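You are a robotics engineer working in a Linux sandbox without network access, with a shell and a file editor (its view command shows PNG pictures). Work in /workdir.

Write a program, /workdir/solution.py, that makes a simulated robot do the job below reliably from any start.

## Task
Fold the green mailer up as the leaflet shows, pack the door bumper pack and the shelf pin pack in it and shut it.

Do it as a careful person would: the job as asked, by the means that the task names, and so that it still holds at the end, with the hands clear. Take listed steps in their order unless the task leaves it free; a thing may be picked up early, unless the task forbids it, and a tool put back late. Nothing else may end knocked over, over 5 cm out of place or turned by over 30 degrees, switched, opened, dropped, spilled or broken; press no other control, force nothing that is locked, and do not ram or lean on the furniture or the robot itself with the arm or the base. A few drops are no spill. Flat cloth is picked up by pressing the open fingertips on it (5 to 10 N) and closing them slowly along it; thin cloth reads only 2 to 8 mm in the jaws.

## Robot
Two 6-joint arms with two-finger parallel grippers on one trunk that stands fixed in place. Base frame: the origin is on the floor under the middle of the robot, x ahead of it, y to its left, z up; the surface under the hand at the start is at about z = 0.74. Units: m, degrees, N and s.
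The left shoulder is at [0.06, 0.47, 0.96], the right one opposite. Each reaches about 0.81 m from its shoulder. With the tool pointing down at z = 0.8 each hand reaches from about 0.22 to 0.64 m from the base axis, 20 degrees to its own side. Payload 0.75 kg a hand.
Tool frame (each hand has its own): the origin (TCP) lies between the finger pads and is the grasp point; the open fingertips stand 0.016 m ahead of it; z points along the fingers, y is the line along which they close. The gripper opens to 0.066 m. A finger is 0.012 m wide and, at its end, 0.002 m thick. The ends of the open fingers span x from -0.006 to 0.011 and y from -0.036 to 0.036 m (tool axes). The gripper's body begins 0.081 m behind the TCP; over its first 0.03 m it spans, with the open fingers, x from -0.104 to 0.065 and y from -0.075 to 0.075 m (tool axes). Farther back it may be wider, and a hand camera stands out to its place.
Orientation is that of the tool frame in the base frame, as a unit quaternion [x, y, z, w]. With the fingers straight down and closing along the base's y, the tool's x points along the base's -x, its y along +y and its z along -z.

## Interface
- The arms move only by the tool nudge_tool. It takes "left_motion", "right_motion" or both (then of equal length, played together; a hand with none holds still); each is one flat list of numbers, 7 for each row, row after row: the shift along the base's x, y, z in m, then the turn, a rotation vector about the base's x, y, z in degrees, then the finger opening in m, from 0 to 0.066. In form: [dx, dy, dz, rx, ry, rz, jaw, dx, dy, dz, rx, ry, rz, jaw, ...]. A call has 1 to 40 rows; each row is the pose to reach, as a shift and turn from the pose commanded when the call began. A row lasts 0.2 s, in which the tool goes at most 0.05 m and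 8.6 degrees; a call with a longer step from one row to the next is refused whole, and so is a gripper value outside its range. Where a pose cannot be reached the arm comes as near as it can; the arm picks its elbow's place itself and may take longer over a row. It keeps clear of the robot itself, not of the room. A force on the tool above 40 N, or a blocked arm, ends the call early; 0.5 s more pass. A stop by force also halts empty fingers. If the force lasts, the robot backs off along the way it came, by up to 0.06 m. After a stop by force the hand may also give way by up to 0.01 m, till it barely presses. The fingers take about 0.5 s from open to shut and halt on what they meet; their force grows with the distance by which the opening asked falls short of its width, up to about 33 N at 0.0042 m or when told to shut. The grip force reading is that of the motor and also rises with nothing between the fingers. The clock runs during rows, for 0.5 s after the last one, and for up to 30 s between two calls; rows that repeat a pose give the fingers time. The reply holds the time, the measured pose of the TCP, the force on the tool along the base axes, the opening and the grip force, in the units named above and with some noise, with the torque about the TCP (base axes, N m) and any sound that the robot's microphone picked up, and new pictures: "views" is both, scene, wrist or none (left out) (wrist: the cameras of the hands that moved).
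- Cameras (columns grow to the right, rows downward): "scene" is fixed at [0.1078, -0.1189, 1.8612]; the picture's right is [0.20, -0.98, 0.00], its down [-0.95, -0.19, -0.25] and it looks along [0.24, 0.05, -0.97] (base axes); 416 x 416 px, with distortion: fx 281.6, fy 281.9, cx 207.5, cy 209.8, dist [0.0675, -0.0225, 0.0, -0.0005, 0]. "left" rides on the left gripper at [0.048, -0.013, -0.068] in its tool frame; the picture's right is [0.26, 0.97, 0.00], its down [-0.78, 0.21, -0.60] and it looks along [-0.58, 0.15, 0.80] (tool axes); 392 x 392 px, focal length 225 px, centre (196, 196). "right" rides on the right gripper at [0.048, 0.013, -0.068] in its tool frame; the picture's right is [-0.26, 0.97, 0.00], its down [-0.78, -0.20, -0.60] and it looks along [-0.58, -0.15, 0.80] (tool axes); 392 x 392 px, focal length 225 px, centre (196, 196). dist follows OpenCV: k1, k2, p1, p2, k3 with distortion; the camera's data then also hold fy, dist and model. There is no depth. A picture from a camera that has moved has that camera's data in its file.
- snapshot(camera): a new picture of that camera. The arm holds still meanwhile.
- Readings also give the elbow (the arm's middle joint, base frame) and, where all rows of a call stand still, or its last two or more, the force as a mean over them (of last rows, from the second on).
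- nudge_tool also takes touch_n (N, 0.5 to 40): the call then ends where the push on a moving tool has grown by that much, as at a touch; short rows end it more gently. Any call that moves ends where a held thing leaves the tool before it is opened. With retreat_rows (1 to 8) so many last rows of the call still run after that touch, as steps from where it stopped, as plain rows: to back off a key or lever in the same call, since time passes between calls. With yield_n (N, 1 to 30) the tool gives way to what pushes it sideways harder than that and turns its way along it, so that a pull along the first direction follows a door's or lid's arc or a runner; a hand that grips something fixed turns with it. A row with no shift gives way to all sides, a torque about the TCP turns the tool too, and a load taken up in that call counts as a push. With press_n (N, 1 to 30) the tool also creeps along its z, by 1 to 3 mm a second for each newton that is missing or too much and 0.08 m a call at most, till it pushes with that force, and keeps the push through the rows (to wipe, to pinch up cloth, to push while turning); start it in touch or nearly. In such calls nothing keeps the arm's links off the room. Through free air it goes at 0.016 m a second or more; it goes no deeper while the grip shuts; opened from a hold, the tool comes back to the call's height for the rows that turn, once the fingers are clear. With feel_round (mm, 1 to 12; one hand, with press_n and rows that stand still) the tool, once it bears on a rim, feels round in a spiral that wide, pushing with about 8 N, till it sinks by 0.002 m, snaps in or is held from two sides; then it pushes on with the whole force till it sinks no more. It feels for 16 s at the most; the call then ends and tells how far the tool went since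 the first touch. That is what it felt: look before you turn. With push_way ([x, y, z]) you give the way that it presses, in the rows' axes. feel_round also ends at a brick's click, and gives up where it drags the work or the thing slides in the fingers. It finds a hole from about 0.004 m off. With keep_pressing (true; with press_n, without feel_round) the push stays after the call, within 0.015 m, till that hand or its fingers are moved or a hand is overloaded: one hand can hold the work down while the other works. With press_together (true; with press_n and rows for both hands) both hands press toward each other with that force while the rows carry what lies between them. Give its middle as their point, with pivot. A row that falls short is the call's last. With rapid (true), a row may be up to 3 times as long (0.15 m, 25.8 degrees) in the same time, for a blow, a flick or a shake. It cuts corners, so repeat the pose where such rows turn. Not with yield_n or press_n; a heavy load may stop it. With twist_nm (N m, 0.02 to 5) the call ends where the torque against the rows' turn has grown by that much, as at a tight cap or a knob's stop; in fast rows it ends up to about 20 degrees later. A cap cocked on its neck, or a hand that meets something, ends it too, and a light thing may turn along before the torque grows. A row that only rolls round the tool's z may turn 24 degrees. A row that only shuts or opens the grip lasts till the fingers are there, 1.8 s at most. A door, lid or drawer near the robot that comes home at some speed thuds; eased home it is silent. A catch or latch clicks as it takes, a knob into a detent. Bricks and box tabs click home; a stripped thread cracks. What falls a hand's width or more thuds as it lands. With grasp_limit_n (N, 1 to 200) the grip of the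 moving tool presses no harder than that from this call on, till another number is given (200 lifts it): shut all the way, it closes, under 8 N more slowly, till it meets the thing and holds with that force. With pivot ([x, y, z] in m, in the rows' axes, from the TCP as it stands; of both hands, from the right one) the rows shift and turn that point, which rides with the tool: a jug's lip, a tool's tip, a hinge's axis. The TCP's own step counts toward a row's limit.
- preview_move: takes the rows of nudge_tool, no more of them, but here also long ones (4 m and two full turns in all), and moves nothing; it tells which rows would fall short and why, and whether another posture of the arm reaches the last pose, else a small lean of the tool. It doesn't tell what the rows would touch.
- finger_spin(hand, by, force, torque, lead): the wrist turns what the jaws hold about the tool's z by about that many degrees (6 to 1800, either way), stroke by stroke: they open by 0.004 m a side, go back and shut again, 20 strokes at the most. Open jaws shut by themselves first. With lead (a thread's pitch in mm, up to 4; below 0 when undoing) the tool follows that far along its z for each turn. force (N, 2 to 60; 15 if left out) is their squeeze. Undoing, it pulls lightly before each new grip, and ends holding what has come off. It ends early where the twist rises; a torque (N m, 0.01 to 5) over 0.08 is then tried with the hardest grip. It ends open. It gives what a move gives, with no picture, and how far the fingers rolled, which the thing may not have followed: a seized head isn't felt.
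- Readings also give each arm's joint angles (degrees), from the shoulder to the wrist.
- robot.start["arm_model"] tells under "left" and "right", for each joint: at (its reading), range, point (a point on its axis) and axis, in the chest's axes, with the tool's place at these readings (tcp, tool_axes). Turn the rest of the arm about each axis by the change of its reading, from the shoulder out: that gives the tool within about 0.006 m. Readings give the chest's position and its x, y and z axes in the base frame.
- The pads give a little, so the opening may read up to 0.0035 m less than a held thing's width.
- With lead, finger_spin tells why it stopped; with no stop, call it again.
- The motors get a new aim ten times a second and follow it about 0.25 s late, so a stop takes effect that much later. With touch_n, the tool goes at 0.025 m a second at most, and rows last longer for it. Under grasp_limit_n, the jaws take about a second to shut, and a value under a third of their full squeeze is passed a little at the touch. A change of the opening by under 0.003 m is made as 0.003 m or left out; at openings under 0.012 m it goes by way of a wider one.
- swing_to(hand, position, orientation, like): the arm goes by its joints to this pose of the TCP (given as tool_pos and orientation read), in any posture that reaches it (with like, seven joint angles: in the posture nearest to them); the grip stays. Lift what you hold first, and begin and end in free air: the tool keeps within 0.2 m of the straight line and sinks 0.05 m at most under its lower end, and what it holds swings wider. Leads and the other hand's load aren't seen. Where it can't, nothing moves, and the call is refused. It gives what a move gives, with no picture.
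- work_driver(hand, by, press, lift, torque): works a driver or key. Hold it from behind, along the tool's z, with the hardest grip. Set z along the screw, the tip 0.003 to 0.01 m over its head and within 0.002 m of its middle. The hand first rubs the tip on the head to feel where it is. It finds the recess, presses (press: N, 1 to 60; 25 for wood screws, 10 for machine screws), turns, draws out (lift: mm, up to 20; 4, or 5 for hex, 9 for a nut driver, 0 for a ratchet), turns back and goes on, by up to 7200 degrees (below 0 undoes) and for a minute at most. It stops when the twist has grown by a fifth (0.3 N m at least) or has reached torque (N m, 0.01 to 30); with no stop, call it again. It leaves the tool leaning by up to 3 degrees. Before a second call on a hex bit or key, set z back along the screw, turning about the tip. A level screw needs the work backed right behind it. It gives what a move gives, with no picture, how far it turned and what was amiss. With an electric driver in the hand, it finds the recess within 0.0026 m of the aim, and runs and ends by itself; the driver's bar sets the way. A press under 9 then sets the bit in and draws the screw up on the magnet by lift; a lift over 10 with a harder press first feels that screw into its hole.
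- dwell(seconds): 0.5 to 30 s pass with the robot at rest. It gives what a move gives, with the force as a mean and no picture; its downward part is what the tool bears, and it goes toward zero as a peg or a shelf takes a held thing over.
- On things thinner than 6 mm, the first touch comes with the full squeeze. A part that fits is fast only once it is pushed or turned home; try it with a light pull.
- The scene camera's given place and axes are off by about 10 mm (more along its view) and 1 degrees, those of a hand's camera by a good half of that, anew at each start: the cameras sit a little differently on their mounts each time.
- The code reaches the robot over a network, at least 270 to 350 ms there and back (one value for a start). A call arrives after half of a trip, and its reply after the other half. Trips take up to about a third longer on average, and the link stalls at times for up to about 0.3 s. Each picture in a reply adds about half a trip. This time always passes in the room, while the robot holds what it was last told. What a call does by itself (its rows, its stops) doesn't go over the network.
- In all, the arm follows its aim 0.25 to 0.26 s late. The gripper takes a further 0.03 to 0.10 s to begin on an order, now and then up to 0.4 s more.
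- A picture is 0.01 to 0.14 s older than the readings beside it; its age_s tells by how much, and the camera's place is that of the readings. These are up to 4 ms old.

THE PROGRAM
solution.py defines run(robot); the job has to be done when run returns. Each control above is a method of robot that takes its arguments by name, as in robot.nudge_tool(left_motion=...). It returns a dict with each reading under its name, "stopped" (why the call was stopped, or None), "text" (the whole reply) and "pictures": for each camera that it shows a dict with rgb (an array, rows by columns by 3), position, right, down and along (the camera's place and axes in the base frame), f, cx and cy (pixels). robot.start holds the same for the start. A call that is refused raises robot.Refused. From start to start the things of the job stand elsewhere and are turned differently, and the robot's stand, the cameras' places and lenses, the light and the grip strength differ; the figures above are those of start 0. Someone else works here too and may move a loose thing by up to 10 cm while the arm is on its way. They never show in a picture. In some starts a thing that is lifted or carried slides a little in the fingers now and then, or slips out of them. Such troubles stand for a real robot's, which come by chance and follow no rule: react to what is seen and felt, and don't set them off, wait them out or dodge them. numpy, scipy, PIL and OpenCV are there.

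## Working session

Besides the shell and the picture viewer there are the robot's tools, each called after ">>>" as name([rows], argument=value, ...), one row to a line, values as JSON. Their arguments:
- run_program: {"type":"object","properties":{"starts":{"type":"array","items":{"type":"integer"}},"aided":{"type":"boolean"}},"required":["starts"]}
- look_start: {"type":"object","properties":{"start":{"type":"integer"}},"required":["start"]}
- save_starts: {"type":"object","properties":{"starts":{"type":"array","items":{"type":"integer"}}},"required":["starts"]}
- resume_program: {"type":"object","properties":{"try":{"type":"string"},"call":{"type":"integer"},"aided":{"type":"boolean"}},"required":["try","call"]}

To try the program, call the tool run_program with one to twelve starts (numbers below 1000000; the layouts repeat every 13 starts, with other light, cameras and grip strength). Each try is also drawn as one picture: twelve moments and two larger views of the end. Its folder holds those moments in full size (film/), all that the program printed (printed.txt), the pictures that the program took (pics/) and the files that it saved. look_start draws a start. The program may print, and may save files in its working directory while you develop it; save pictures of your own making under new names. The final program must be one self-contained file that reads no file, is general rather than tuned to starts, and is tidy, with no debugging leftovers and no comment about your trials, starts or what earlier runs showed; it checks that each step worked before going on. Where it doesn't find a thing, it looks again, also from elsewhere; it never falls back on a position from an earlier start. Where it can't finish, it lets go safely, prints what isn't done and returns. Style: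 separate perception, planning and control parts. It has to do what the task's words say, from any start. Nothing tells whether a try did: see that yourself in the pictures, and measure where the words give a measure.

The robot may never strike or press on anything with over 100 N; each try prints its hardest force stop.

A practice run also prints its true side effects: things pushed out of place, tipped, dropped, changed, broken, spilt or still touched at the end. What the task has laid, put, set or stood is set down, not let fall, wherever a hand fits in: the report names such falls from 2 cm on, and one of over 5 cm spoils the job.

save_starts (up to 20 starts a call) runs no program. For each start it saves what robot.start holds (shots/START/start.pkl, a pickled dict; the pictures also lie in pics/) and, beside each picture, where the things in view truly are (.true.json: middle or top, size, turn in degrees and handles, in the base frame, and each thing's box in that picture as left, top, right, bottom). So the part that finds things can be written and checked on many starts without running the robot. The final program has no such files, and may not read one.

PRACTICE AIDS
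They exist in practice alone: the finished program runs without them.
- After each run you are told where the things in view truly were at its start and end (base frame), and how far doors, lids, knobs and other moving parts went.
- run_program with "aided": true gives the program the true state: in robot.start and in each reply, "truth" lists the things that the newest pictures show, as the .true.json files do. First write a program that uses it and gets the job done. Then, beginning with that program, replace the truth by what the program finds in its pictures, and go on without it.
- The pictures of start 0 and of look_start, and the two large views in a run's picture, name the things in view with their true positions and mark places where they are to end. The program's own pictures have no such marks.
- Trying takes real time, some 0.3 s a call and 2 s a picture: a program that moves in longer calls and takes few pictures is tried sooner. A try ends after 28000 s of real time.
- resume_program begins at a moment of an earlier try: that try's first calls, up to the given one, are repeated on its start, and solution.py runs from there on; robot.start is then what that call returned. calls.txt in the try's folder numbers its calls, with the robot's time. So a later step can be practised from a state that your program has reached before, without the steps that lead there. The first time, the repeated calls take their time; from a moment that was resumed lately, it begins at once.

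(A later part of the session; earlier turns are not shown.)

>>> run_program(starts=[51,27,53,59,63,64,65,66,67,68,69,70], aided=true)

```text
start 51: the program ran to its end; ended at 314 s after 136 calls; force stops 0; side effects: none; picture: runs/063_start51/film.png
truly, at the start (base frame, m): green mailer middle [0.407, -0.004, 0.741], turned -32.0 degrees; door bumper pack middle [0.409, -0.289, 0.749], turned 160.0 degrees; green mailer inside top [0.409, 0.0, 0.743], turned -32.0 degrees; shelf pin pack middle [0.523, 0.384, 0.749], turned -52.0 degrees; green mailer left back ear middle [0.348, 0.144, 0.741], turned to 0.0 degrees (shut 90.0, open 0.0); green mailer left outer wall middle [0.293, 0.067, 0.741], turned to 0.0 degrees (shut 90.0, open 0.0); green mailer left wall top middle [0.263, 0.086, 0.741], turned to 0.0 degrees (shut 90.0, open 0.0); green mailer left inner wall middle [0.234, 0.104, 0.741], turned to 0.0 degrees (shut 90.0, open 0.0); green mailer front wall middle [0.357, -0.085, 0.741], turned to 0.0 degrees (shut 90.0, open 0.0); green mailer left front ear middle [0.248, -0.016, 0.741], turned to -0.0 degrees (shut 90.0, open 0.0); green mailer left lid wing middle [0.41, 0.219, 0.741], turned to 0.0 degrees (shut 90.0, open 0.0); green mailer back wall middle [0.458, 0.078, 0.741], turned to -0.0 degrees (shut 90.0, open 0.0); green mailer lid middle [0.507, 0.157, 0.741], turned to 0.0 degrees (shut 90.0, open 0.0); green mailer right front ear middle [0.467, -0.152, 0.741], turned to -0.0 degrees (shut 90.0, open 0.0); green mailer tuck flap middle [0.555, 0.234, 0.741], turned to -0.0 degrees (shut 90.0, open 0.0); green mailer right outer wall middle [0.522, -0.075, 0.741], turned to 0.0 degrees (shut 90.0, open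 0.0)
truly, at the end (base frame, m): green mailer middle [0.407, -0.004, 0.741], turned -32.0 degrees; door bumper pack middle [0.409, -0.289, 0.749], turned 160.0 degrees; green mailer inside top [0.409, 0.0, 0.743], turned -32.0 degrees; shelf pin pack middle [0.342, 0.452, 0.749], turned 0.0 degrees; green mailer left wall top middle [0.263, 0.086, 0.741], turned to 0.0 degrees (shut 90.0, open 0.0); green mailer left inner wall middle [0.234, 0.104, 0.741], turned to 0.0 degrees (shut 90.0, open 0.0); green mailer left outer wall middle [0.293, 0.067, 0.741], turned to 0.0 degrees (shut 90.0, open 0.0); green mailer left back ear middle [0.348, 0.144, 0.741], turned to 0.0 degrees (shut 90.0, open 0.0); green mailer right front ear middle [0.467, -0.152, 0.741], turned to -0.0 degrees (shut 90.0, open 0.0); green mailer right outer wall middle [0.522, -0.075, 0.741], turned to 0.0 degrees (shut 90.0, open 0.0); green mailer front wall middle [0.357, -0.085, 0.741], turned to 0.0 degrees (shut 90.0, open 0.0); green mailer right wall top middle [0.552, -0.093, 0.741], turned to 0.0 degrees (shut 90.0, open 0.0); green mailer left front ear middle [0.248, -0.016, 0.741], turned to -0.0 degrees (shut 90.0, open 0.0); green mailer left lid wing middle [0.41, 0.219, 0.741], turned to 0.0 degrees (shut 90.0, open 0.0); green mailer right inner wall middle [0.581, -0.111, 0.741], turned to 0.0 degrees (shut 90.0, open 0.0); green mailer back wall middle [0.458, 0.078, 0.741], turned to -0.0 degrees (shut 90.0, open 0.0)
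truly, parts that move: green mailer left back ear turns from 90 (shut) to 0 (open) degrees: 0 at the start, 0 to 0 on the way, 0 at the end; green mailer left outer wall turns from 90 (shut) to 0 (open) degrees: 0 at the start, 0 to 0 on the way, 0 at the end; green mailer left wall top turns from 90 (shut) to 0 (open) degrees: 0 at the start, 0 to 0 on the way, 0 at the end; green mailer left inner wall turns from 90 (shut) to 0 (open) degrees: 0 at the start, 0 to 0 on the way, 0 at the end; green mailer front wall turns from 90 (shut) to 0 (open) degrees: 0 at the start, 0 to 0 on the way, 0 at the end; green mailer left front ear turns from 90 (shut) to 0 (open) degrees: -0 at the start, -0 to -0 on the way, -0 at the end; green mailer left lid wing turns from 90 (shut) to 0 (open) degrees: 0 at the start, 0 to 0 on the way, 0 at the end; green mailer back wall turns from 90 (shut) to 0 (open) degrees: -0 at the start, -0 to -0 on the way, -0 at the end

start 27: the program ran to its end; ended at 1487 s after 487 calls; force stops 0; side effects: none; picture: runs/063_start27/film.png
truly, at the start (base frame, m): green mailer middle [0.271, 0.039, 0.741], turned -101.0 degrees; door bumper pack middle [0.37, -0.211, 0.749], turned 131.0 degrees; green mailer inside top [0.275, 0.039, 0.743], turned -101.0 degrees; shelf pin pack middle [0.575, 0.235, 0.749], turned -8.0 degrees; green mailer right outer wall middle [0.245, -0.093, 0.741], turned to 0.0 degrees (shut 90.0, open 0.0); green mailer left outer wall middle [0.296, 0.172, 0.741], turned to 0.0 degrees (shut 90.0, open 0.0); green mailer left back ear middle [0.388, 0.148, 0.741], turned to 0.0 degrees (shut 90.0, open 0.0); green mailer left wall top middle [0.303, 0.206, 0.741], turned to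 0.0 degrees (shut 90.0, open 0.0); green mailer right wall top middle [0.239, -0.128, 0.741], turned to 0.0 degrees (shut 90.0, open 0.0); green mailer right back ear middle [0.339, -0.105, 0.741], turned to 0.0 degrees (shut 90.0, open 0.0); green mailer left inner wall middle [0.309, 0.24, 0.741], turned to 0.0 degrees (shut 90.0, open 0.0); green mailer right inner wall middle [0.232, -0.161, 0.741], turned to 0.0 degrees (shut 90.0, open 0.0); green mailer right front ear middle [0.154, -0.069, 0.741], turned to -0.0 degrees (shut 90.0, open 0.0); green mailer back wall middle [0.365, 0.021, 0.741], turned to -0.0 degrees (shut 90.0, open 0.0); green mailer left front ear middle [0.203, 0.183, 0.741], turned to -0.0 degrees (shut 90.0, open 0.0); green mailer left lid wing middle [0.48, 0.117, 0.741], turned to 0.0 degrees (shut 90.0, open 0.0)
truly, at the end (base frame, m): green mailer right wall top middle [0.366, -0.11, 0.805], turned to 78.7 degrees (shut 90.0, open 0.0); green mailer left wall top middle [0.351, 0.09, 0.805], turned to 81.2 degrees (shut 90.0, open 0.0); green mailer right lid wing middle [0.366, -0.101, 0.779], turned to 91.7 degrees (shut 90.0, open 0.0); green mailer left lid wing middle [0.352, 0.082, 0.779], turned to 89.1 degrees (shut 90.0, open 0.0); green mailer right outer wall middle [0.367, -0.113, 0.773], turned to 89.7 degrees (shut 90.0, open 0.0); green mailer right inner wall middle [0.366, -0.106, 0.775], turned to 100.5 degrees (shut 90.0, open 0.0); green mailer left outer wall middle [0.351, 0.093, 0.773], turned to 89.6 degrees (shut 90.0, open 0.0); green mailer left inner wall middle [0.351, 0.086, 0.775], turned to 98.1 degrees (shut 90.0, open 0.0); green mailer lid middle [0.359, -0.01, 0.802], turned to 91.2 degrees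 (shut 90.0, open 0.0); green mailer front wall middle [0.295, -0.015, 0.773], turned to 89.4 degrees (shut 90.0, open 0.0); green mailer tuck flap middle [0.298, -0.015, 0.772], turned to 88.4 degrees (shut 90.0, open 0.0); green mailer back wall middle [0.422, -0.005, 0.773], turned to 91.0 degrees (shut 90.0, open 0.0); mailer leaflet middle [0.643, -0.347, 0.873], turned -79.0 degrees
truly, parts that move: green mailer right outer wall turns from 90 (shut) to 0 (open) degrees: 0 at the start, -0.4 to 90.5 on the way, 89.7 at the end; green mailer left outer wall turns from 90 (shut) to 0 (open) degrees: 0 at the start, 0 to 90.5 on the way, 89.6 at the end; green mailer left back ear turns from 90 (shut) to 0 (open) degrees: 0 at the start, -36.4 to 149.7 on the way, 89.6 at the end; green mailer left wall top turns from 90 (shut) to 0 (open) degrees: 0 at the start, 0 to 97.9 on the way, 81.2 at the end; green mailer right wall top turns from 90 (shut) to 0 (open) degrees: 0 at the start, -0.3 to 81.1 on the way, 78.7 at the end; green mailer right back ear turns from 90 (shut) to 0 (open) degrees: 0 at the start, -36.4 to 151 on the way, 89.6 at the end; green mailer left inner wall turns from 90 (shut) to 0 (open) degrees: 0 at the start, -0.1 to 114.8 on the way, 98.1 at the end; green mailer right inner wall turns from 90 (shut) to 0 (open) degrees: 0 at the start, 0 to 118.1 on the way, 100.5 at the end

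start 53: the program ran to its end; ended at 1618 s after 533 calls; force stops 0; side effects: none; picture: runs/063_start53/film.png
truly, at the start (base frame, m): green mailer middle [0.271, 0.039, 0.741], turned -101.0 degrees; door bumper pack middle [0.37, -0.211, 0.749], turned 131.0 degrees; green mailer inside top [0.275, 0.039, 0.743], turned -101.0 degrees; shelf pin pack middle [0.575, 0.235, 0.749], turned -8.0 degrees; green mailer right lid wing middle [0.436, -0.11, 0.741], turned to 0.0 degrees (shut 90.0, open 0.0); green mailer right back ear middle [0.339, -0.105, 0.741], turned to 0.0 degrees (shut 90.0, open 0.0); green mailer left back ear middle [0.388, 0.148, 0.741], turned to 0.0 degrees (shut 90.0, open 0.0); green mailer left wall top middle [0.303, 0.206, 0.741], turned to 0.0 degrees (shut 90.0, open 0.0); green mailer left outer wall middle [0.296, 0.172, 0.741], turned to 0.0 degrees (shut 90.0, open 0.0); green mailer left inner wall middle [0.309, 0.24, 0.741], turned to 0.0 degrees (shut 90.0, open 0.0); green mailer left lid wing middle [0.48, 0.117, 0.741], turned to 0.0 degrees (shut 90.0, open 0.0); green mailer right wall top middle [0.239, -0.128, 0.741], turned to 0.0 degrees (shut 90.0, open 0.0); green mailer right outer wall middle [0.245, -0.093, 0.741], turned to 0.0 degrees (shut 90.0, open 0.0); green mailer right inner wall middle [0.232, -0.161, 0.741], turned to 0.0 degrees (shut 90.0, open 0.0); green mailer lid middle [0.457, 0.003, 0.741], turned to -0.0 degrees (shut 90.0, open 0.0); green mailer back wall middle [0.365, 0.021, 0.741], turned to -0.0 degrees (shut 90.0, open 0.0)
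truly, at the end (base frame, m): green mailer right wall top middle [0.361, -0.108, 0.805], turned to 79.1 degrees (shut 90.0, open 0.0); green mailer left wall top middle [0.344, 0.092, 0.805], turned to 81.4 degrees (shut 90.0, open 0.0); green mailer right lid wing middle [0.36, -0.099, 0.779], turned to 92.2 degrees (shut 90.0, open 0.0); green mailer left lid wing middle [0.345, 0.082, 0.779], turned to 92.9 degrees (shut 90.0, open 0.0); green mailer right outer wall middle [0.361, -0.111, 0.773], turned to 89.7 degrees (shut 90.0, open 0.0); green mailer right inner wall middle [0.36, -0.104, 0.775], turned to 100.1 degrees (shut 90.0, open 0.0); green mailer left outer wall middle [0.344, 0.095, 0.773], turned to 89.6 degrees (shut 90.0, open 0.0); green mailer left inner wall middle [0.345, 0.088, 0.774], turned to 97.9 degrees (shut 90.0, open 0.0); green mailer lid middle [0.353, -0.008, 0.802], turned to 91.2 degrees (shut 90.0, open 0.0); green mailer front wall middle [0.288, -0.014, 0.773], turned to 89.4 degrees (shut 90.0, open 0.0); green mailer tuck flap middle [0.291, -0.013, 0.772], turned to 88.4 degrees (shut 90.0, open 0.0); green mailer back wall middle [0.416, -0.003, 0.773], turned to 90.9 degrees (shut 90.0, open 0.0); mailer leaflet middle [0.643, -0.346, 0.873], turned -79.0 degrees
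truly, parts that move: green mailer right lid wing turns from 90 (shut) to 0 (open) degrees: 0 at the start, 0 to 155.9 on the way, 92.2 at the end; green mailer right back ear turns from 90 (shut) to 0 (open) degrees: 0 at the start, -47.9 to 152 on the way, 89.6 at the end; green mailer left back ear turns from 90 (shut) to 0 (open) degrees: 0 at the start, -47.9 to 150.6 on the way, 89.6 at the end; green mailer left wall top turns from 90 (shut) to 0 (open) degrees: 0 at the start, 0 to 97.6 on the way, 81.4 at the end; green mailer left outer wall turns from 90 (shut) to 0 (open) degrees: 0 at the start, 0 to 91.5 on the way, 89.6 at the end; green mailer left inner wall turns from 90 (shut) to 0 (open) degrees: 0 at the start, 0 to 116.5 on the way, 97.9 at the end; green mailer left lid wing turns from 90 (shut) to 0 (open) degrees: 0 at the start, -11.2 to 156.9 on the way, 92.9 at the end; green mailer right wall top turns from 90 (shut) to 0 (open) degrees: 0 at the start, -0.4 to 80.1 on the way, 79.1 at the end

start 59: the program ran to its end; ended at 1447 s after 476 calls; force stops 0; side effects: none; picture: runs/063_start59/film.png
truly, at the start (base frame, m): green mailer middle [0.292, 0.019, 0.741], turned -62.0 degrees; door bumper pack middle [0.235, -0.256, 0.749], turned -99.0 degrees; green mailer inside top [0.296, 0.021, 0.743], turned -62.0 degrees; shelf pin pack middle [0.267, 0.354, 0.749], turned -77.0 degrees; green mailer left lid wing middle [0.407, 0.21, 0.741], turned to 0.0 degrees (shut 90.0, open 0.0); green mailer left back ear middle [0.316, 0.176, 0.741], turned to 0.0 degrees (shut 90.0, open 0.0); green mailer lid middle [0.46, 0.107, 0.741], turned to 0.0 degrees (shut 90.0, open 0.0); green mailer back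 wall middle [0.377, 0.063, 0.741], turned to -0.0 degrees (shut 90.0, open 0.0); green mailer right front ear middle [0.269, -0.139, 0.741], turned to -0.0 degrees (shut 90.0, open 0.0); green mailer right outer wall middle [0.355, -0.101, 0.741], turned to 0.0 degrees (shut 90.0, open 0.0); green mailer left outer wall middle [0.229, 0.138, 0.741], turned to 0.0 degrees (shut 90.0, open 0.0); green mailer front wall middle [0.208, -0.026, 0.741], turned to 0.0 degrees (shut 90.0, open 0.0); green mailer left wall top middle [0.213, 0.169, 0.741], turned to 0.0 degrees (shut 90.0, open 0.0); green mailer right wall top middle [0.371, -0.132, 0.741], turned to 0.0 degrees (shut 90.0, open 0.0); green mailer left inner wall middle [0.197, 0.199, 0.741], turned to 0.0 degrees (shut 90.0, open 0.0); green mailer tuck flap middle [0.54, 0.149, 0.741], turned to -0.0 degrees (shut 90.0, open 0.0)
truly, at the end (base frame, m): green mailer right wall top middle [0.367, -0.108, 0.805], turned to 79.1 degrees (shut 90.0, open 0.0); green mailer left wall top middle [0.359, 0.093, 0.805], turned to 81.8 degrees (shut 90.0, open 0.0); green mailer right lid wing middle [0.367, -0.098, 0.779], turned to 92.7 degrees (shut 90.0, open 0.0); green mailer left lid wing middle [0.359, 0.085, 0.779], turned to 89.1 degrees (shut 90.0, open 0.0); green mailer right outer wall middle [0.367, -0.111, 0.773], turned to 89.7 degrees (shut 90.0, open 0.0); green mailer right inner wall middle [0.367, -0.104, 0.775], turned to 100.1 degrees (shut 90.0, open 0.0); green mailer left outer wall middle [0.358, 0.096, 0.773], turned to 89.6 degrees (shut 90.0, open 0.0); green mailer left inner wall middle [0.359, 0.089, 0.774], turned to 97.4 degrees (shut 90.0, open 0.0); green mailer lid middle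 [0.364, -0.008, 0.802], turned to 91.3 degrees (shut 90.0, open 0.0); green mailer front wall middle [0.299, -0.01, 0.773], turned to 89.4 degrees (shut 90.0, open 0.0); green mailer tuck flap middle [0.302, -0.01, 0.772], turned to 88.2 degrees (shut 90.0, open 0.0); green mailer back wall middle [0.426, -0.005, 0.773], turned to 90.8 degrees (shut 90.0, open 0.0); mailer leaflet middle [0.621, -0.447, 0.873], turned -71.0 degrees
truly, parts that move: green mailer left lid wing turns from 90 (shut) to 0 (open) degrees: 0 at the start, -13.1 to 156.8 on the way, 89.1 at the end; green mailer left back ear turns from 90 (shut) to 0 (open) degrees: 0 at the start, -56.6 to 152.9 on the way, 89.6 at the end; green mailer lid turns from 90 (shut) to 0 (open) degrees: 0 at the start, -66.5 to 91.4 on the way, 91.3 at the end; green mailer back wall turns from 90 (shut) to 0 (open) degrees: -0 at the start, -0 to 105.5 on the way, 90.8 at the end; green mailer right front ear turns from 90 (shut) to 0 (open) degrees: -0 at the start, -49.8 to 156.8 on the way, 89.6 at the end; green mailer right outer wall turns from 90 (shut) to 0 (open) degrees: 0 at the start, 0 to 90.5 on the way, 89.7 at the end; green mailer left outer wall turns from 90 (shut) to 0 (open) degrees: 0 at the start, 0 to 90.5 on the way, 89.6 at the end; green mailer front wall turns from 90 (shut) to 0 (open) degrees: 0 at the start, 0 to 152.4 on the way, 89.4 at the end

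start 63: the program ran to its end; ended at 1472 s after 475 calls; force stops 0; side effects: none; picture: runs/063_start63/film.png
truly, at the start (base frame, m): green mailer middle [0.31, 0.031, 0.741], turned -73.0 degrees; door bumper pack middle [0.371, -0.308, 0.749], turned -1.0 degrees; green mailer inside top [0.313, 0.032, 0.743], turned -73.0 degrees; shelf pin pack middle [0.35, 0.303, 0.749], turned 130.0 degrees; green mailer right outer wall middle [0.35, -0.098, 0.741], turned to 0.0 degrees (shut 90.0, open 0.0); green mailer right wall top middle [0.36, -0.131, 0.741], turned to 0.0 degrees (shut 90.0, open 0.0); green mailer right inner wall middle [0.371, -0.164, 0.741], turned to 0.0 degrees (shut 90.0, open 0.0); green mailer right front ear middle [0.258, -0.12, 0.741], turned to -0.0 degrees (shut 90.0, open 0.0); green mailer right back ear middle [0.438, -0.064, 0.741], turned to 0.0 degrees (shut 90.0, open 0.0); green mailer left back ear middle [0.361, 0.182, 0.741], turned to 0.0 degrees (shut 90.0, open 0.0); green mailer front wall middle [0.219, 0.002, 0.741], turned to 0.0 degrees (shut 90.0, open 0.0); green mailer back wall middle [0.401, 0.059, 0.741], turned to -0.0 degrees (shut 90.0, open 0.0); green mailer left lid wing middle [0.457, 0.198, 0.741], turned to 0.0 degrees (shut 90.0, open 0.0); green mailer left wall top middle [0.259, 0.193, 0.741], turned to 0.0 degrees (shut 90.0, open 0.0); green mailer left outer wall middle [0.269, 0.159, 0.741], turned to 0.0 degrees (shut 90.0, open 0.0); green mailer left inner wall middle [0.249, 0.225, 0.741], turned to 0.0 degrees (shut 90.0, open 0.0)
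truly, at the end (base frame, m): green mailer right wall top middle [0.365, -0.107, 0.805], turned to 78.3 degrees (shut 90.0, open 0.0); green mailer left wall top middle [0.36, 0.093, 0.805], turned to 82.6 degrees (shut 90.0, open 0.0); green mailer left lid wing middle [0.36, 0.084, 0.779], turned to 92.7 degrees (shut 90.0, open 0.0); green mailer right lid wing middle [0.365, -0.099, 0.779], turned to 90.6 degrees (shut 90.0, open 0.0); green mailer left outer wall middle [0.36, 0.097, 0.773], turned to 89.6 degrees (shut 90.0, open 0.0); green mailer left inner wall middle [0.36, 0.09, 0.774], turned to 96.7 degrees (shut 90.0, open 0.0); green mailer right outer wall middle [0.365, -0.11, 0.773], turned to 89.7 degrees (shut 90.0, open 0.0); green mailer right inner wall middle [0.365, -0.103, 0.775], turned to 100.9 degrees (shut 90.0, open 0.0); green mailer lid middle [0.363, -0.007, 0.802], turned to 91.4 degrees (shut 90.0, open 0.0); green mailer front wall middle [0.298, -0.009, 0.773], turned to 89.4 degrees (shut 90.0, open 0.0); green mailer tuck flap middle [0.301, -0.009, 0.772], turned to 88.1 degrees (shut 90.0, open 0.0); green mailer back wall middle [0.426, -0.005, 0.773], turned to 90.7 degrees (shut 90.0, open 0.0)
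truly, parts that move: green mailer right outer wall turns from 90 (shut) to 0 (open) degrees: 0 at the start, -0.1 to 90.5 on the way, 89.7 at the end; green mailer right wall top turns from 90 (shut) to 0 (open) degrees: 0 at the start, -0.4 to 79.7 on the way, 78.3 at the end; green mailer right inner wall turns from 90 (shut) to 0 (open) degrees: 0 at the start, 0 to 118.4 on the way, 100.9 at the end; green mailer right front ear turns from 90 (shut) to 0 (open) degrees: -0 at the start, -53.8 to 159.4 on the way, 89.6 at the end; green mailer right back ear turns from 90 (shut) to 0 (open) degrees: 0 at the start, -44.6 to 151.9 on the way, 89.6 at the end; green mailer left back ear turns from 90 (shut) to 0 (open) degrees: 0 at the start, -44.6 to 152.7 on the way, 89.6 at the end; green mailer front wall turns from 90 (shut) to 0 (open) degrees: 0 at the start, 0 to 153.4 on the way, 89.4 at the end; green mailer back wall turns from 90 (shut) to 0 (open) degrees: -0 at the start, -0 to 103.4 on the way, 90.7 at the end

start 64: the program ran to its end; ended at 1476 s after 472 calls; force stops 1, the hardest at 40 N; side effects: none; picture: runs/063_start64/film.png
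truly, at the start (base frame, m): green mailer middle [0.407, -0.004, 0.741], turned -32.0 degrees; door bumper pack middle [0.409, -0.289, 0.749], turned 160.0 degrees; green mailer inside top [0.409, 0.0, 0.743], turned -32.0 degrees; shelf pin pack middle [0.523, 0.384, 0.749], turned -52.0 degrees; green mailer front wall middle [0.357, -0.085, 0.741], turned to 0.0 degrees (shut 90.0, open 0.0); green mailer left back ear middle [0.348, 0.144, 0.741], turned to 0.0 degrees (shut 90.0, open 0.0); green mailer left outer wall middle [0.293, 0.067, 0.741], turned to 0.0 degrees (shut 90.0, open 0.0); green mailer left wall top middle [0.263, 0.086, 0.741], turned to 0.0 degrees (shut 90.0, open 0.0); green mailer left inner wall middle [0.234, 0.104, 0.741], turned to 0.0 degrees (shut 90.0, open 0.0); green mailer right front ear middle [0.467, -0.152, 0.741], turned to -0.0 degrees (shut 90.0, open 0.0); green mailer left front ear middle [0.248, -0.016, 0.741], turned to -0.0 degrees (shut 90.0, open 0.0); green mailer left lid wing middle [0.41, 0.219, 0.741], turned to 0.0 degrees (shut 90.0, open 0.0); green mailer back wall middle [0.458, 0.078, 0.741], turned to -0.0 degrees (shut 90.0, open 0.0); green mailer right outer wall middle [0.522, -0.075, 0.741], turned to 0.0 degrees (shut 90.0, open 0.0); green mailer lid middle [0.507, 0.157, 0.741], turned to 0.0 degrees (shut 90.0, open 0.0); green mailer right wall top middle [0.552, -0.093, 0.741], turned to 0.0 degrees (shut 90.0, open 0.0)
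truly, at the end (base frame, m): green mailer right wall top middle [0.368, -0.104, 0.805], turned to 79.9 degrees (shut 90.0, open 0.0); green mailer left wall top middle [0.348, 0.095, 0.805], turned to 83.2 degrees (shut 90.0, open 0.0); green mailer left lid wing middle [0.349, 0.086, 0.779], turned to 92.9 degrees (shut 90.0, open 0.0); green mailer right lid wing middle [0.367, -0.095, 0.779], turned to 91.7 degrees (shut 90.0, open 0.0); green mailer left outer wall middle [0.348, 0.099, 0.773], turned to 89.6 degrees (shut 90.0, open 0.0); green mailer left inner wall middle [0.348, 0.092, 0.774], turned to 96.1 degrees (shut 90.0, open 0.0); green mailer right outer wall middle [0.368, -0.107, 0.773], turned to 89.6 degrees (shut 90.0, open 0.0); green mailer right inner wall middle [0.367, -0.1, 0.775], turned to 99.4 degrees (shut 90.0, open 0.0); green mailer lid middle [0.358, -0.004, 0.802], turned to 91.0 degrees (shut 90.0, open 0.0); green mailer front wall middle [0.294, -0.011, 0.773], turned to 89.3 degrees (shut 90.0, open 0.0); green mailer tuck flap middle [0.297, -0.01, 0.772], turned to 88.6 degrees (shut 90.0, open 0.0); green mailer back wall middle [0.421, 0.002, 0.773], turned to 91.1 degrees (shut 90.0, open 0.0); mailer leaflet middle [0.642, -0.414, 0.873], turned -82.0 degrees
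truly, parts that move: green mailer front wall turns from 90 (shut) to 0 (open) degrees: 0 at the start, 0 to 149.1 on the way, 89.3 at the end; green mailer left back ear turns from 90 (shut) to 0 (open) degrees: 0 at the start, -51.3 to 151 on the way, 89.6 at the end; green mailer left outer wall turns from 90 (shut) to 0 (open) degrees: 0 at the start, 0 to 90.9 on the way, 89.6 at the end; green mailer left wall top turns from 90 (shut) to 0 (open) degrees: 0 at the start, 0 to 98.2 on the way, 83.2 at the end; green mailer left inner wall turns from 90 (shut) to 0 (open) degrees: 0 at the start, 0 to 116.3 on the way, 96.1 at the end; green mailer right front ear turns from 90 (shut) to 0 (open) degrees: -0 at the start, -37.1 to 155.4 on the way, 89.9 at the end; green mailer left front ear turns from 90 (shut) to 0 (open) degrees: -0 at the start, -37.1 to 153.5 on the way, 89.6 at the end; green mailer left lid wing turns from 90 (shut) to 0 (open) degrees: 0 at the start, -12 to 157.1 on the way, 92.9 at the end

start 65: the program ran to its end; ended at 1490 s after 495 calls; force stops 0; side effects: none; picture: runs/063_start65/film.png
truly, at the start (base frame, m): green mailer middle [0.355, 0.028, 0.741], turned -66.0 degrees; door bumper pack middle [0.4, -0.295, 0.749], turned 178.0 degrees; green mailer inside top [0.359, 0.029, 0.743], turned -66.0 degrees; shelf pin pack middle [0.365, 0.353, 0.749], turned 111.0 degrees; green mailer right inner wall middle [0.44, -0.158, 0.741], turned to 0.0 degrees (shut 90.0, open 0.0); green mailer right wall top middle [0.426, -0.127, 0.741], turned to 0.0 degrees (shut 90.0, open 0.0); green mailer right front ear middle [0.323, -0.128, 0.741], turned to -0.0 degrees (shut 90.0, open 0.0);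 green mailer right outer wall middle [0.411, -0.095, 0.741], turned to 0.0 degrees (shut 90.0, open 0.0); green mailer right back ear middle [0.494, -0.051, 0.741], turned to 0.0 degrees (shut 90.0, open 0.0); green mailer front wall middle [0.269, -0.012, 0.741], turned to 0.0 degrees (shut 90.0, open 0.0); green mailer left outer wall middle [0.3, 0.151, 0.741], turned to 0.0 degrees (shut 90.0, open 0.0); green mailer left wall top middle [0.285, 0.182, 0.741], turned to 0.0 degrees (shut 90.0, open 0.0); green mailer left back ear middle [0.388, 0.184, 0.741], turned to 0.0 degrees (shut 90.0, open 0.0); green mailer left inner wall middle [0.271, 0.214, 0.741], turned to 0.0 degrees (shut 90.0, open 0.0); green mailer left front ear middle [0.216, 0.106, 0.741], turned to -0.0 degrees (shut 90.0, open 0.0); green mailer back wall middle [0.442, 0.067, 0.741], turned to -0.0 degrees (shut 90.0, open 0.0)
truly, at the end (base frame, m): green mailer right wall top middle [0.363, -0.104, 0.805], turned to 77.6 degrees (shut 90.0, open 0.0); green mailer left wall top middle [0.345, 0.096, 0.805], turned to 81.2 degrees (shut 90.0, open 0.0); green mailer right lid wing middle [0.362, -0.095, 0.779], turned to 92.0 degrees (shut 90.0, open 0.0); green mailer left lid wing middle [0.346, 0.087, 0.779], turned to 91.2 degrees (shut 90.0, open 0.0); green mailer left outer wall middle [0.345, 0.099, 0.773], turned to 89.6 degrees (shut 90.0, open 0.0); green mailer right inner wall middle [0.363, -0.1, 0.775], turned to 101.6 degrees (shut 90.0, open 0.0); green mailer right outer wall middle [0.363, -0.107, 0.773], turned to 89.7 degrees (shut 90.0, open 0.0); green mailer left inner wall middle [0.346, 0.092, 0.775], turned to 98.0 degrees (shut 90.0, open 0.0); green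 mailer lid middle [0.355, -0.004, 0.802], turned to 91.1 degrees (shut 90.0, open 0.0); green mailer front wall middle [0.29, -0.009, 0.773], turned to 89.3 degrees (shut 90.0, open 0.0); green mailer tuck flap middle [0.293, -0.009, 0.772], turned to 88.5 degrees (shut 90.0, open 0.0); green mailer back wall middle [0.417, 0.002, 0.773], turned to 91.0 degrees (shut 90.0, open 0.0); mailer leaflet middle [0.645, -0.444, 0.873], turned -96.0 degrees
truly, parts that move: green mailer right inner wall turns from 90 (shut) to 0 (open) degrees: 0 at the start, 0 to 118.3 on the way, 101.6 at the end; green mailer right wall top turns from 90 (shut) to 0 (open) degrees: 0 at the start, -0.6 to 79.6 on the way, 77.6 at the end; green mailer right front ear turns from 90 (shut) to 0 (open) degrees: -0 at the start, -47.5 to 153.5 on the way, 89.6 at the end; green mailer right outer wall turns from 90 (shut) to 0 (open) degrees: 0 at the start, -0.1 to 90.4 on the way, 89.7 at the end; green mailer right back ear turns from 90 (shut) to 0 (open) degrees: 0 at the start, -54 to 151.7 on the way, 89.6 at the end; green mailer front wall turns from 90 (shut) to 0 (open) degrees: 0 at the start, 0 to 151.7 on the way, 89.3 at the end; green mailer left outer wall turns from 90 (shut) to 0 (open) degrees: 0 at the start, 0 to 90.6 on the way, 89.6 at the end; green mailer left wall top turns from 90 (shut) to 0 (open) degrees: 0 at the start, -0.5 to 98.6 on the way, 81.2 at the end

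start 66: the program ran to its end; ended at 1793 s after 582 calls; force stops 0; side effects: none; picture: runs/063_start66/film.png
truly, at the start (base frame, m): green mailer middle [0.271, 0.039, 0.741], turned -101.0 degrees; door bumper pack middle [0.37, -0.211, 0.749], turned 131.0 degrees; green mailer inside top [0.275, 0.039, 0.743], turned -101.0 degrees; shelf pin pack middle [0.575, 0.235, 0.749], turned -8.0 degrees; green mailer right back ear middle [0.339, -0.105, 0.741], turned to 0.0 degrees (shut 90.0, open 0.0); green mailer right outer wall middle [0.245, -0.093, 0.741], turned to 0.0 degrees (shut 90.0, open 0.0); green mailer right wall top middle [0.239, -0.128, 0.741], turned to 0.0 degrees (shut 90.0, open 0.0); green mailer right lid wing middle [0.436, -0.11, 0.741], turned to 0.0 degrees (shut 90.0, open 0.0); green mailer right inner wall middle [0.232, -0.161, 0.741], turned to 0.0 degrees (shut 90.0, open 0.0); green mailer back wall middle [0.365, 0.021, 0.741], turned to -0.0 degrees (shut 90.0, open 0.0); green mailer left outer wall middle [0.296, 0.172, 0.741], turned to 0.0 degrees (shut 90.0, open 0.0); green mailer left wall top middle [0.303, 0.206, 0.741], turned to 0.0 degrees (shut 90.0, open 0.0); green mailer left back ear middle [0.388, 0.148, 0.741], turned to 0.0 degrees (shut 90.0, open 0.0); green mailer left inner wall middle [0.309, 0.24, 0.741], turned to 0.0 degrees (shut 90.0, open 0.0); green mailer lid middle [0.457, 0.003, 0.741], turned to -0.0 degrees (shut 90.0, open 0.0); green mailer left front ear middle [0.203, 0.183, 0.741], turned to -0.0 degrees (shut 90.0, open 0.0)
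truly, at the end (base frame, m): green mailer right wall top middle [0.364, -0.111, 0.805], turned to 80.3 degrees (shut 90.0, open 0.0); green mailer left wall top middle [0.346, 0.088, 0.805], turned to 80.4 degrees (shut 90.0, open 0.0); green mailer right lid wing middle [0.363, -0.102, 0.779], turned to 93.0 degrees (shut 90.0, open 0.0); green mailer right outer wall middle [0.364, -0.115, 0.773], turned to 89.6 degrees (shut 90.0, open 0.0); green mailer right inner wall middle [0.364, -0.108, 0.775], turned to 98.9 degrees (shut 90.0, open 0.0); green mailer left lid wing middle [0.347, 0.079, 0.779], turned to 91.7 degrees (shut 90.0, open 0.0); green mailer left outer wall middle [0.346, 0.092, 0.773], turned to 89.6 degrees (shut 90.0, open 0.0); green mailer left inner wall middle [0.347, 0.084, 0.775], turned to 98.8 degrees (shut 90.0, open 0.0); green mailer lid middle [0.356, -0.011, 0.802], turned to 91.2 degrees (shut 90.0, open 0.0); green mailer front wall middle [0.291, -0.017, 0.773], turned to 89.4 degrees (shut 90.0, open 0.0); green mailer tuck flap middle [0.294, -0.017, 0.772], turned to 88.4 degrees (shut 90.0, open 0.0); green mailer back wall middle [0.418, -0.006, 0.773], turned to 90.9 degrees (shut 90.0, open 0.0); mailer leaflet middle [0.643, -0.347, 0.873], turned -79.0 degrees
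truly, parts that move: green mailer right back ear turns from 90 (shut) to 0 (open) degrees: 0 at the start, -28.5 to 152.7 on the way, 89.6 at the end; green mailer right outer wall turns from 90 (shut) to 0 (open) degrees: 0 at the start, -0.3 to 90.5 on the way, 89.6 at the end; green mailer right wall top turns from 90 (shut) to 0 (open) degrees: 0 at the start, -0.7 to 80.4 on the way, 80.3 at the end; green mailer right lid wing turns from 90 (shut) to 0 (open) degrees: 0 at the start, 0 to 157.1 on the way, 93 at the end; green mailer right inner wall turns from 90 (shut) to 0 (open) degrees: 0 at the start, 0 to 115.6 on the way, 98.9 at the end; green mailer back wall turns from 90 (shut) to 0 (open) degrees: -0 at the start, -0.1 to 101 on the way, 90.9 at the end; green mailer left outer wall turns from 90 (shut) to 0 (open) degrees: 0 at the start, 0 to 91.8 on the way, 89.6 at the end; green mailer left wall top turns from 90 (shut) to 0 (open) degrees: 0 at the start, -0.1 to 97.9 on the way, 80.4 at the end

start 67: the program ran to its end; ended at 1444 s after 471 calls; force stops 0; side effects: none; picture: runs/063_start67/film.png
truly, at the start (base frame, m): green mailer middle [0.391, 0.169, 0.741], turned -59.0 degrees; door bumper pack middle [0.458, -0.232, 0.749], turned -157.0 degrees; green mailer inside top [0.394, 0.171, 0.743], turned -59.0 degrees; shelf pin pack middle [0.522, 0.496, 0.749], turned 164.0 degrees; green mailer left back ear middle [0.404, 0.328, 0.741], turned to 0.0 degrees (shut 90.0, open 0.0); green mailer left outer wall middle [0.321, 0.284, 0.741], turned to 0.0 degrees (shut 90.0, open 0.0); green mailer left wall top middle [0.302, 0.314, 0.741], turned to 0.0 degrees (shut 90.0, open 0.0); green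 mailer left inner wall middle [0.285, 0.343, 0.741], turned to 0.0 degrees (shut 90.0, open 0.0); green mailer left lid wing middle [0.493, 0.367, 0.741], turned to 0.0 degrees (shut 90.0, open 0.0); green mailer back wall middle [0.473, 0.219, 0.741], turned to -0.0 degrees (shut 90.0, open 0.0); green mailer lid middle [0.553, 0.268, 0.741], turned to -0.0 degrees (shut 90.0, open 0.0); green mailer left front ear middle [0.243, 0.229, 0.741], turned to -0.0 degrees (shut 90.0, open 0.0); green mailer right front ear middle [0.378, 0.01, 0.741], turned to -0.0 degrees (shut 90.0, open 0.0); green mailer front wall middle [0.31, 0.119, 0.741], turned to 0.0 degrees (shut 90.0, open 0.0); green mailer tuck flap middle [0.63, 0.315, 0.741], turned to -0.0 degrees (shut 90.0, open 0.0); green mailer right back ear middle [0.538, 0.108, 0.741], turned to 0.0 degrees (shut 90.0, open 0.0)
truly, at the end (base frame, m): green mailer right wall top middle [0.353, -0.106, 0.805], turned to 83.3 degrees (shut 90.0, open 0.0); green mailer left wall top middle [0.336, 0.093, 0.805], turned to 81.1 degrees (shut 90.0, open 0.0); green mailer right lid wing middle [0.352, -0.097, 0.779], turned to 92.3 degrees (shut 90.0, open 0.0); green mailer left lid wing middle [0.336, 0.084, 0.779], turned to 91.8 degrees (shut 90.0, open 0.0); green mailer right outer wall middle [0.353, -0.11, 0.773], turned to 89.6 degrees (shut 90.0, open 0.0); green mailer right inner wall middle [0.352, -0.103, 0.774], turned to 96.0 degrees (shut 90.0, open 0.0); green mailer left outer wall middle [0.335, 0.097, 0.773], turned to 89.6 degrees (shut 90.0, open 0.0); green mailer left inner wall middle [0.336, 0.09, 0.775], turned to 98.1 degrees (shut 90.0, open 0.0); green mailer lid middle [0.344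, -0.006, 0.802], turned to 91.0 degrees (shut 90.0, open 0.0); green mailer front wall middle [0.28, -0.012, 0.773], turned to 89.3 degrees (shut 90.0, open 0.0); green mailer tuck flap middle [0.283, -0.012, 0.772], turned to 88.6 degrees (shut 90.0, open 0.0); green mailer back wall middle [0.407, -0.001, 0.773], turned to 91.1 degrees (shut 90.0, open 0.0); mailer leaflet middle [0.683, -0.276, 0.873], turned -93.0 degrees
truly, parts that move: green mailer left back ear turns from 90 (shut) to 0 (open) degrees: 0 at the start, -40.7 to 148.8 on the way, 89.6 at the end; green mailer left outer wall turns from 90 (shut) to 0 (open) degrees: 0 at the start, 0 to 90.4 on the way, 89.6 at the end; green mailer left wall top turns from 90 (shut) to 0 (open) degrees: 0 at the start, 0 to 98 on the way, 81.1 at the end; green mailer left inner wall turns from 90 (shut) to 0 (open) degrees: 0 at the start, -0.1 to 115.9 on the way, 98.1 at the end; green mailer left lid wing turns from 90 (shut) to 0 (open) degrees: 0 at the start, -9.8 to 155.5 on the way, 91.8 at the end; green mailer back wall turns from 90 (shut) to 0 (open) degrees: -0 at the start, -0.1 to 106 on the way, 91.1 at the end; green mailer lid turns from 90 (shut) to 0 (open) degrees: -0 at the start, -61.3 to 91.1 on the way, 91 at the end; green mailer left front ear turns from 90 (shut) to 0 (open) degrees: -0 at the start, -47.8 to 150.6 on the way, 89.6 at the end

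start 68: the program ran to its end; ended at 1500 s after 494 calls; force stops 0; side effects: none; picture: runs/063_start68/film.png
truly, at the start (base frame, m): green mailer middle [0.32, -0.081, 0.741], turned -81.0 degrees; door bumper pack middle [0.381, -0.388, 0.749], turned 30.0 degrees; green mailer inside top [0.324, -0.081, 0.743], turned -81.0 degrees; shelf pin pack middle [0.485, 0.216, 0.749], turned -20.0 degrees; green mailer right inner wall middle [0.352, -0.283, 0.741], turned to 0.0 degrees (shut 90.0, open 0.0); green mailer right wall top middle [0.347, -0.249, 0.741], turned to 0.0 degrees (shut 90.0, open 0.0); green mailer right outer wall middle [0.341, -0.215, 0.741], turned to 0.0 degrees (shut 90.0, open 0.0); green mailer right back ear middle [0.433, -0.193, 0.741], turned to 0.0 degrees (shut 90.0, open 0.0); green mailer left outer wall middle [0.298, 0.052, 0.741], turned to 0.0 degrees (shut 90.0, open 0.0); green mailer left wall top middle [0.293, 0.086, 0.741], turned to 0.0 degrees (shut 90.0, open 0.0); green mailer left front ear middle [0.206, 0.031, 0.741], turned to -0.0 degrees (shut 90.0, open 0.0); green mailer left inner wall middle [0.287, 0.12, 0.741], turned to 0.0 degrees (shut 90.0, open 0.0); mailer leaflet middle [0.655, -0.468, 0.873], turned -79.0 degrees; green mailer left back ear middle [0.392, 0.061, 0.741], turned to 0.0 degrees (shut 90.0, open 0.0); green mailer right front ear middle [0.247, -0.223, 0.741], turned to -0.0 degrees (shut 90.0, open 0.0); green mailer right lid wing middle [0.527, -0.165, 0.741], turned to 0.0 degrees (shut 90.0, open 0.0)
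truly, at the end (base frame, m): green mailer right wall top middle [0.359, -0.11, 0.805], turned to 77.9 degrees (shut 90.0, open 0.0); green mailer left wall top middle [0.35, 0.091, 0.805], turned to 82.3 degrees (shut 90.0, open 0.0); green mailer right lid wing middle [0.359, -0.101, 0.779], turned to 92.1 degrees (shut 90.0, open 0.0); green mailer left lid wing middle [0.351, 0.081, 0.779], turned to 93.1 degrees (shut 90.0, open 0.0); green mailer right inner wall middle [0.359, -0.106, 0.775], turned to 101.3 degrees (shut 90.0, open 0.0); green mailer right outer wall middle [0.359, -0.113, 0.773], turned to 89.7 degrees (shut 90.0, open 0.0); green mailer left outer wall middle [0.35, 0.094, 0.773], turned to 89.6 degrees (shut 90.0, open 0.0); green mailer left inner wall middle [0.35, 0.087, 0.774], turned to 97.0 degrees (shut 90.0, open 0.0); green mailer lid middle [0.355, -0.01, 0.802], turned to 91.2 degrees (shut 90.0, open 0.0); green mailer front wall middle [0.29, -0.012, 0.773], turned to 89.4 degrees (shut 90.0, open 0.0); green mailer tuck flap middle [0.293, -0.012, 0.772], turned to 88.4 degrees (shut 90.0, open 0.0); green mailer back wall middle [0.418, -0.007, 0.773], turned to 90.9 degrees (shut 90.0, open 0.0)
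truly, parts that move: green mailer right inner wall turns from 90 (shut) to 0 (open) degrees: 0 at the start, 0 to 118.6 on the way, 101.3 at the end; green mailer right wall top turns from 90 (shut) to 0 (open) degrees: 0 at the start, -0.4 to 79.7 on the way, 77.9 at the end; green mailer right outer wall turns from 90 (shut) to 0 (open) degrees: 0 at the start, -0.1 to 90.5 on the way, 89.7 at the end; green mailer right back ear turns from 90 (shut) to 0 (open) degrees: 0 at the start, -54.6 to 150.4 on the way, 89.6 at the end; green mailer left outer wall turns from 90 (shut) to 0 (open) degrees: 0 at the start, 0 to 91.4 on the way, 89.6 at the end; green mailer left wall top turns from 90 (shut) to 0 (open) degrees: 0 at the start, 0 to 98.6 on the way, 82.3 at the end; green mailer left front ear turns from 90 (shut) to 0 (open) degrees: -0 at the start, -42.4 to 150.5 on the way, 89.6 at the end; green mailer left inner wall turns from 90 (shut) to 0 (open) degrees: 0 at the start, 0 to 116.1 on the way, 97 at the end

start 69: the program ran to its end; ended at 1525 s after 503 calls; force stops 0; side effects: none; picture: runs/063_start69/film.png
truly, at the start (base frame, m): green mailer middle [0.334, 0.038, 0.741], turned -94.0 degrees; door bumper pack middle [0.454, -0.21, 0.749], turned 110.0 degrees; green mailer inside top [0.338, 0.038, 0.743], turned -94.0 degrees; shelf pin pack middle [0.48, 0.357, 0.749], turned -172.0 degrees; green mailer left wall top middle [0.347, 0.207, 0.741], turned to 0.0 degrees (shut 90.0, open 0.0); green mailer left inner wall middle [0.349, 0.241, 0.741], turned to 0.0 degrees (shut 90.0, open 0.0); green mailer left outer wall middle [0.344, 0.173, 0.741], turned to 0.0 degrees (shut 90.0, open 0.0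); green mailer left back ear middle [0.437, 0.159, 0.741], turned to 0.0 degrees (shut 90.0, open 0.0); green mailer left front ear middle [0.25, 0.173, 0.741], turned to -0.0 degrees (shut 90.0, open 0.0); green mailer left lid wing middle [0.533, 0.139, 0.741], turned to 0.0 degrees (shut 90.0, open 0.0); green mailer right outer wall middle [0.323, -0.097, 0.741], turned to 0.0 degrees (shut 90.0, open 0.0); green mailer right front ear middle [0.23, -0.083, 0.741], turned to -0.0 degrees (shut 90.0, open 0.0); green mailer right wall top middle [0.321, -0.131, 0.741], turned to 0.0 degrees (shut 90.0, open 0.0); green mailer back wall middle [0.429, 0.031, 0.741], turned to -0.0 degrees (shut 90.0, open 0.0); green mailer right inner wall middle [0.318, -0.166, 0.741], turned to 0.0 degrees (shut 90.0, open 0.0); green mailer front wall middle [0.239, 0.045, 0.741], turned to 0.0 degrees (shut 90.0, open 0.0)
truly, at the end (base frame, m): green mailer right wall top middle [0.363, -0.104, 0.805], turned to 78.6 degrees (shut 90.0, open 0.0); green mailer left wall top middle [0.354, 0.097, 0.805], turned to 81.3 degrees (shut 90.0, open 0.0); green mailer left lid wing middle [0.354, 0.087, 0.779], turned to 92.8 degrees (shut 90.0, open 0.0); green mailer right lid wing middle [0.363, -0.094, 0.779], turned to 92.4 degrees (shut 90.0, open 0.0); green mailer left outer wall middle [0.354, 0.1, 0.773], turned to 89.6 degrees (shut 90.0, open 0.0); green mailer left inner wall middle [0.354, 0.093, 0.775], turned to 97.9 degrees (shut 90.0, open 0.0); green mailer right outer wall middle [0.363, -0.107, 0.773], turned to 89.7 degrees (shut 90.0, open 0.0); green mailer right inner wall middle [0.363, -0.1, 0.775], turned to 100.6 degrees (shut 90.0, open 0.0); green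 mailer lid middle [0.359, -0.004, 0.802], turned to 91.2 degrees (shut 90.0, open 0.0); green mailer front wall middle [0.294, -0.007, 0.773], turned to 89.4 degrees (shut 90.0, open 0.0); green mailer tuck flap middle [0.297, -0.006, 0.772], turned to 88.3 degrees (shut 90.0, open 0.0); green mailer back wall middle [0.422, -0.001, 0.773], turned to 90.9 degrees (shut 90.0, open 0.0); mailer leaflet middle [0.674, -0.296, 0.873], turned -100.0 degrees
truly, parts that move: green mailer left wall top turns from 90 (shut) to 0 (open) degrees: 0 at the start, -0.2 to 98.1 on the way, 81.3 at the end; green mailer left inner wall turns from 90 (shut) to 0 (open) degrees: 0 at the start, -0.1 to 115.6 on the way, 97.9 at the end; green mailer left outer wall turns from 90 (shut) to 0 (open) degrees: 0 at the start, 0 to 91.3 on the way, 89.6 at the end; green mailer left back ear turns from 90 (shut) to 0 (open) degrees: 0 at the start, -45.5 to 148.8 on the way, 89.6 at the end; green mailer left front ear turns from 90 (shut) to 0 (open) degrees: -0 at the start, -42.1 to 153.1 on the way, 89.6 at the end; green mailer left lid wing turns from 90 (shut) to 0 (open) degrees: 0 at the start, -9.7 to 156.5 on the way, 92.8 at the end; green mailer right outer wall turns from 90 (shut) to 0 (open) degrees: 0 at the start, -0.3 to 90.5 on the way, 89.7 at the end; green mailer right front ear turns from 90 (shut) to 0 (open) degrees: -0 at the start, -42.1 to 156.8 on the way, 89.6 at the end

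start 70: the program ran to its end; ended at 1519 s after 487 calls; force stops 0; side effects: none; picture: runs/063_start70/film.png
truly, at the start (base frame, m): green mailer middle [0.369, 0.166, 0.741], turned -81.0 degrees; door bumper pack middle [0.478, -0.191, 0.749], turned 8.0 degrees; green mailer inside top [0.373, 0.167, 0.743], turned -81.0 degrees; shelf pin pack middle [0.604, 0.399, 0.749], turned -91.0 degrees; green mailer right inner wall middle [0.401, -0.035, 0.741], turned to 0.0 degrees (shut 90.0, open 0.0); green mailer right wall top middle [0.396, -0.001, 0.741], turned to 0.0 degrees (shut 90.0, open 0.0); green mailer right outer wall middle [0.39, 0.033, 0.741], turned to 0.0 degrees (shut 90.0, open 0.0); green mailer right front ear middle [0.296, 0.025, 0.741], turned to -0.0 degrees (shut 90.0, open 0.0); green mailer left inner wall middle [0.337, 0.368, 0.741], turned to 0.0 degrees (shut 90.0, open 0.0); green mailer left wall top middle [0.342, 0.334, 0.741], turned to 0.0 degrees (shut 90.0, open 0.0); green mailer left outer wall middle [0.347, 0.3, 0.741], turned to 0.0 degrees (shut 90.0, open 0.0); green mailer left back ear middle [0.442, 0.308, 0.741], turned to 0.0 degrees (shut 90.0, open 0.0); green mailer right back ear middle [0.482, 0.054, 0.741], turned to 0.0 degrees (shut 90.0, open 0.0); green mailer left front ear middle [0.255, 0.279, 0.741], turned to -0.0 degrees (shut 90.0, open 0.0); green mailer left lid wing middle [0.539, 0.311, 0.741], turned to 0.0 degrees (shut 90.0, open 0.0); green mailer front wall middle [0.275, 0.151, 0.741], turned to 0.0 degrees (shut 90.0, open 0.0)
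truly, at the end (base frame, m): green mailer middle [0.343, -0.006, 0.741], turned -86.0 degrees; green mailer right wall top middle [0.35, -0.106, 0.805], turned to 78.7 degrees (shut 90.0, open 0.0); green mailer left wall top middle [0.336, 0.094, 0.805], turned to 81.5 degrees (shut 90.0, open 0.0); green mailer left lid wing middle [0.336, 0.085, 0.779], turned to 92.4 degrees (shut 90.0, open 0.0); green mailer right lid wing middle [0.349, -0.097, 0.779], turned to 92.7 degrees (shut 90.0, open 0.0); green mailer left outer wall middle [0.335, 0.097, 0.773], turned to 89.6 degrees (shut 90.0, open 0.0); green mailer right outer wall middle [0.35, -0.109, 0.773], turned to 89.7 degrees (shut 90.0, open 0.0); green mailer left inner wall middle [0.336, 0.09, 0.774], turned to 97.8 degrees (shut 90.0, open 0.0); green mailer right inner wall middle [0.35, -0.102, 0.775], turned to 100.5 degrees (shut 90.0, open 0.0); green mailer lid middle [0.343, -0.006, 0.802], turned to 91.1 degrees (shut 90.0, open 0.0); green mailer front wall middle [0.279, -0.011, 0.773], turned to 89.3 degrees (shut 90.0, open 0.0); green mailer tuck flap middle [0.282, -0.011, 0.772], turned to 88.5 degrees (shut 90.0, open 0.0); green mailer back wall middle [0.406, -0.002, 0.773], turned to 91.1 degrees (shut 90.0, open 0.0); mailer leaflet middle [0.704, -0.326, 0.873], turned -95.0 degrees
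truly, parts that move: green mailer right inner wall turns from 90 (shut) to 0 (open) degrees: 0 at the start, 0 to 117.4 on the way, 100.5 at the end; green mailer right wall top turns from 90 (shut) to 0 (open) degrees: 0 at the start, -0.2 to 80.1 on the way, 78.7 at the end; green mailer right outer wall turns from 90 (shut) to 0 (open) degrees: 0 at the start, 0 to 90.5 on the way, 89.7 at the end; green mailer right front ear turns from 90 (shut) to 0 (open) degrees: -0 at the start, -54.1 to 157.5 on the way, 89.6 at the end; green mailer left inner wall turns from 90 (shut) to 0 (open) degrees: 0 at the start, 0 to 111.3 on the way, 97.8 at the end; green mailer left wall top turns from 90 (shut) to 0 (open) degrees: 0 at the start, 0 to 97.8 on the way, 81.5 at the end; green mailer left outer wall turns from 90 (shut) to 0 (open) degrees: 0 at the start, 0 to 90.5 on the way, 89.6 at the end; green mailer left back ear turns from 90 (shut) to 0 (open) degrees: 0 at the start, -52.1 to 152.2 on the way, 89.6 at the end
```

```bash
cd /workdir; python3 dev/o.py 063_start51 0 2 n=40; python3 dev/o.py 063 g='Back|Trouble|Error|click|thud|only' n=12 | cut -c1-150
```

```text
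# 063_start51
== 0 c0
30 S2 @405 -5 -32.1 | mf0.03 e-2.1 -1.2 -0.3
== 1 c30
32 PACK shelf true [523 384 749] -52.0 0 seen [523, 383], 128)
46 S2 @405 -5 -32.0 | mf0.04 e0.0 0.2 0.1
48 PACK door true [ 409 -289 749] 160.0 0 seen [ 408, -290], 160)
50 PACK door true [ 409 -289 749] 160.0 0 seen [ 420, -295], 158)
Backing off, as the door bumper pack is no longer where it was
61 S2 @405 -5 -32.1 | mf0.03 e-0.0 -0.1 0.0
63 PACK door true [ 409 -289 749] 160.0 0 seen [ 408, -290], 159)
65 PACK door true [ 409 -289 749] 160.0 0 seen [ 420, -295], 157)
Backing off, as the door bumper pack is no longer where it was
76 S2 @405 -5 -32.0 | mf0.03 e-0.1 -0.0 0.0
80 PACK door true [ 409 -289 749] 160.0 0 seen [ 421, -295], 157)
91 S2 @405 -5 -32.0 | mf0.03 e0.2 -0.0 0.1
93 PACK door true [ 409 -289 749] 160.0 0 seen [ 409, -290], 159)
106 S2 @405 -5 -32.0 | mf0.03 e0.1 0.1 0.1
121 S2 @405 -5 -32.1 | mf0.03 e0.1 -0.0 0.0
136 S2 @405 -5 -32.0 | mf0.03 e-0.1 -0.1 0.1
1865, in run < 1407, in park_packs < 1274, in achieve <run_path>.Trouble: it did not work in 6 tries
# 063_start27
sound 305  click, click
sound 340  click, click
# 063_start51
Backing off, as the door bumper pack is no longer where it was
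Backing off, as the door bumper pack is no longer where it was
1865, in run < 1407, in park_packs < 1274, in achieve <run_path>.Trouble: it did not work in 6 tries
# 063_start53
Backing off, as the left inner does not come off the table
sound 354  click, click
sound 387  click, click
# 063_start59
sound 297  click, click
sound 330  click, click
# 063_start63
sound 297  click, click
sound 330  click, click
# 063_start64
sound 291  click, click stops so far: 1,
sound 326  click, click stops so far: 1,
# 063_start65
Backing off, as the door bumper pack is no longer where it was
sound 316  click, click
sound 349  click, click
# 063_start66
The right inner wall is down, but only 0 of its 2 tabs clicked.
sound 430  click, click
sound 438  click, click
# 063_start67
sound 285  click, click
sound 318  click, click
# 063_start68
sound 287  click, click
sound 320  click, click
Backing off, as the shelf pin pack is not between the fingers
# 063_start69
Backing off, as the shelf pin pack is not between the fingers
sound 324  click, click
sound 357  click, click
# 063_start70
Backing off, as the door bumper pack is no longer where it was
sound 309  click, click
sound 342  click, click
```

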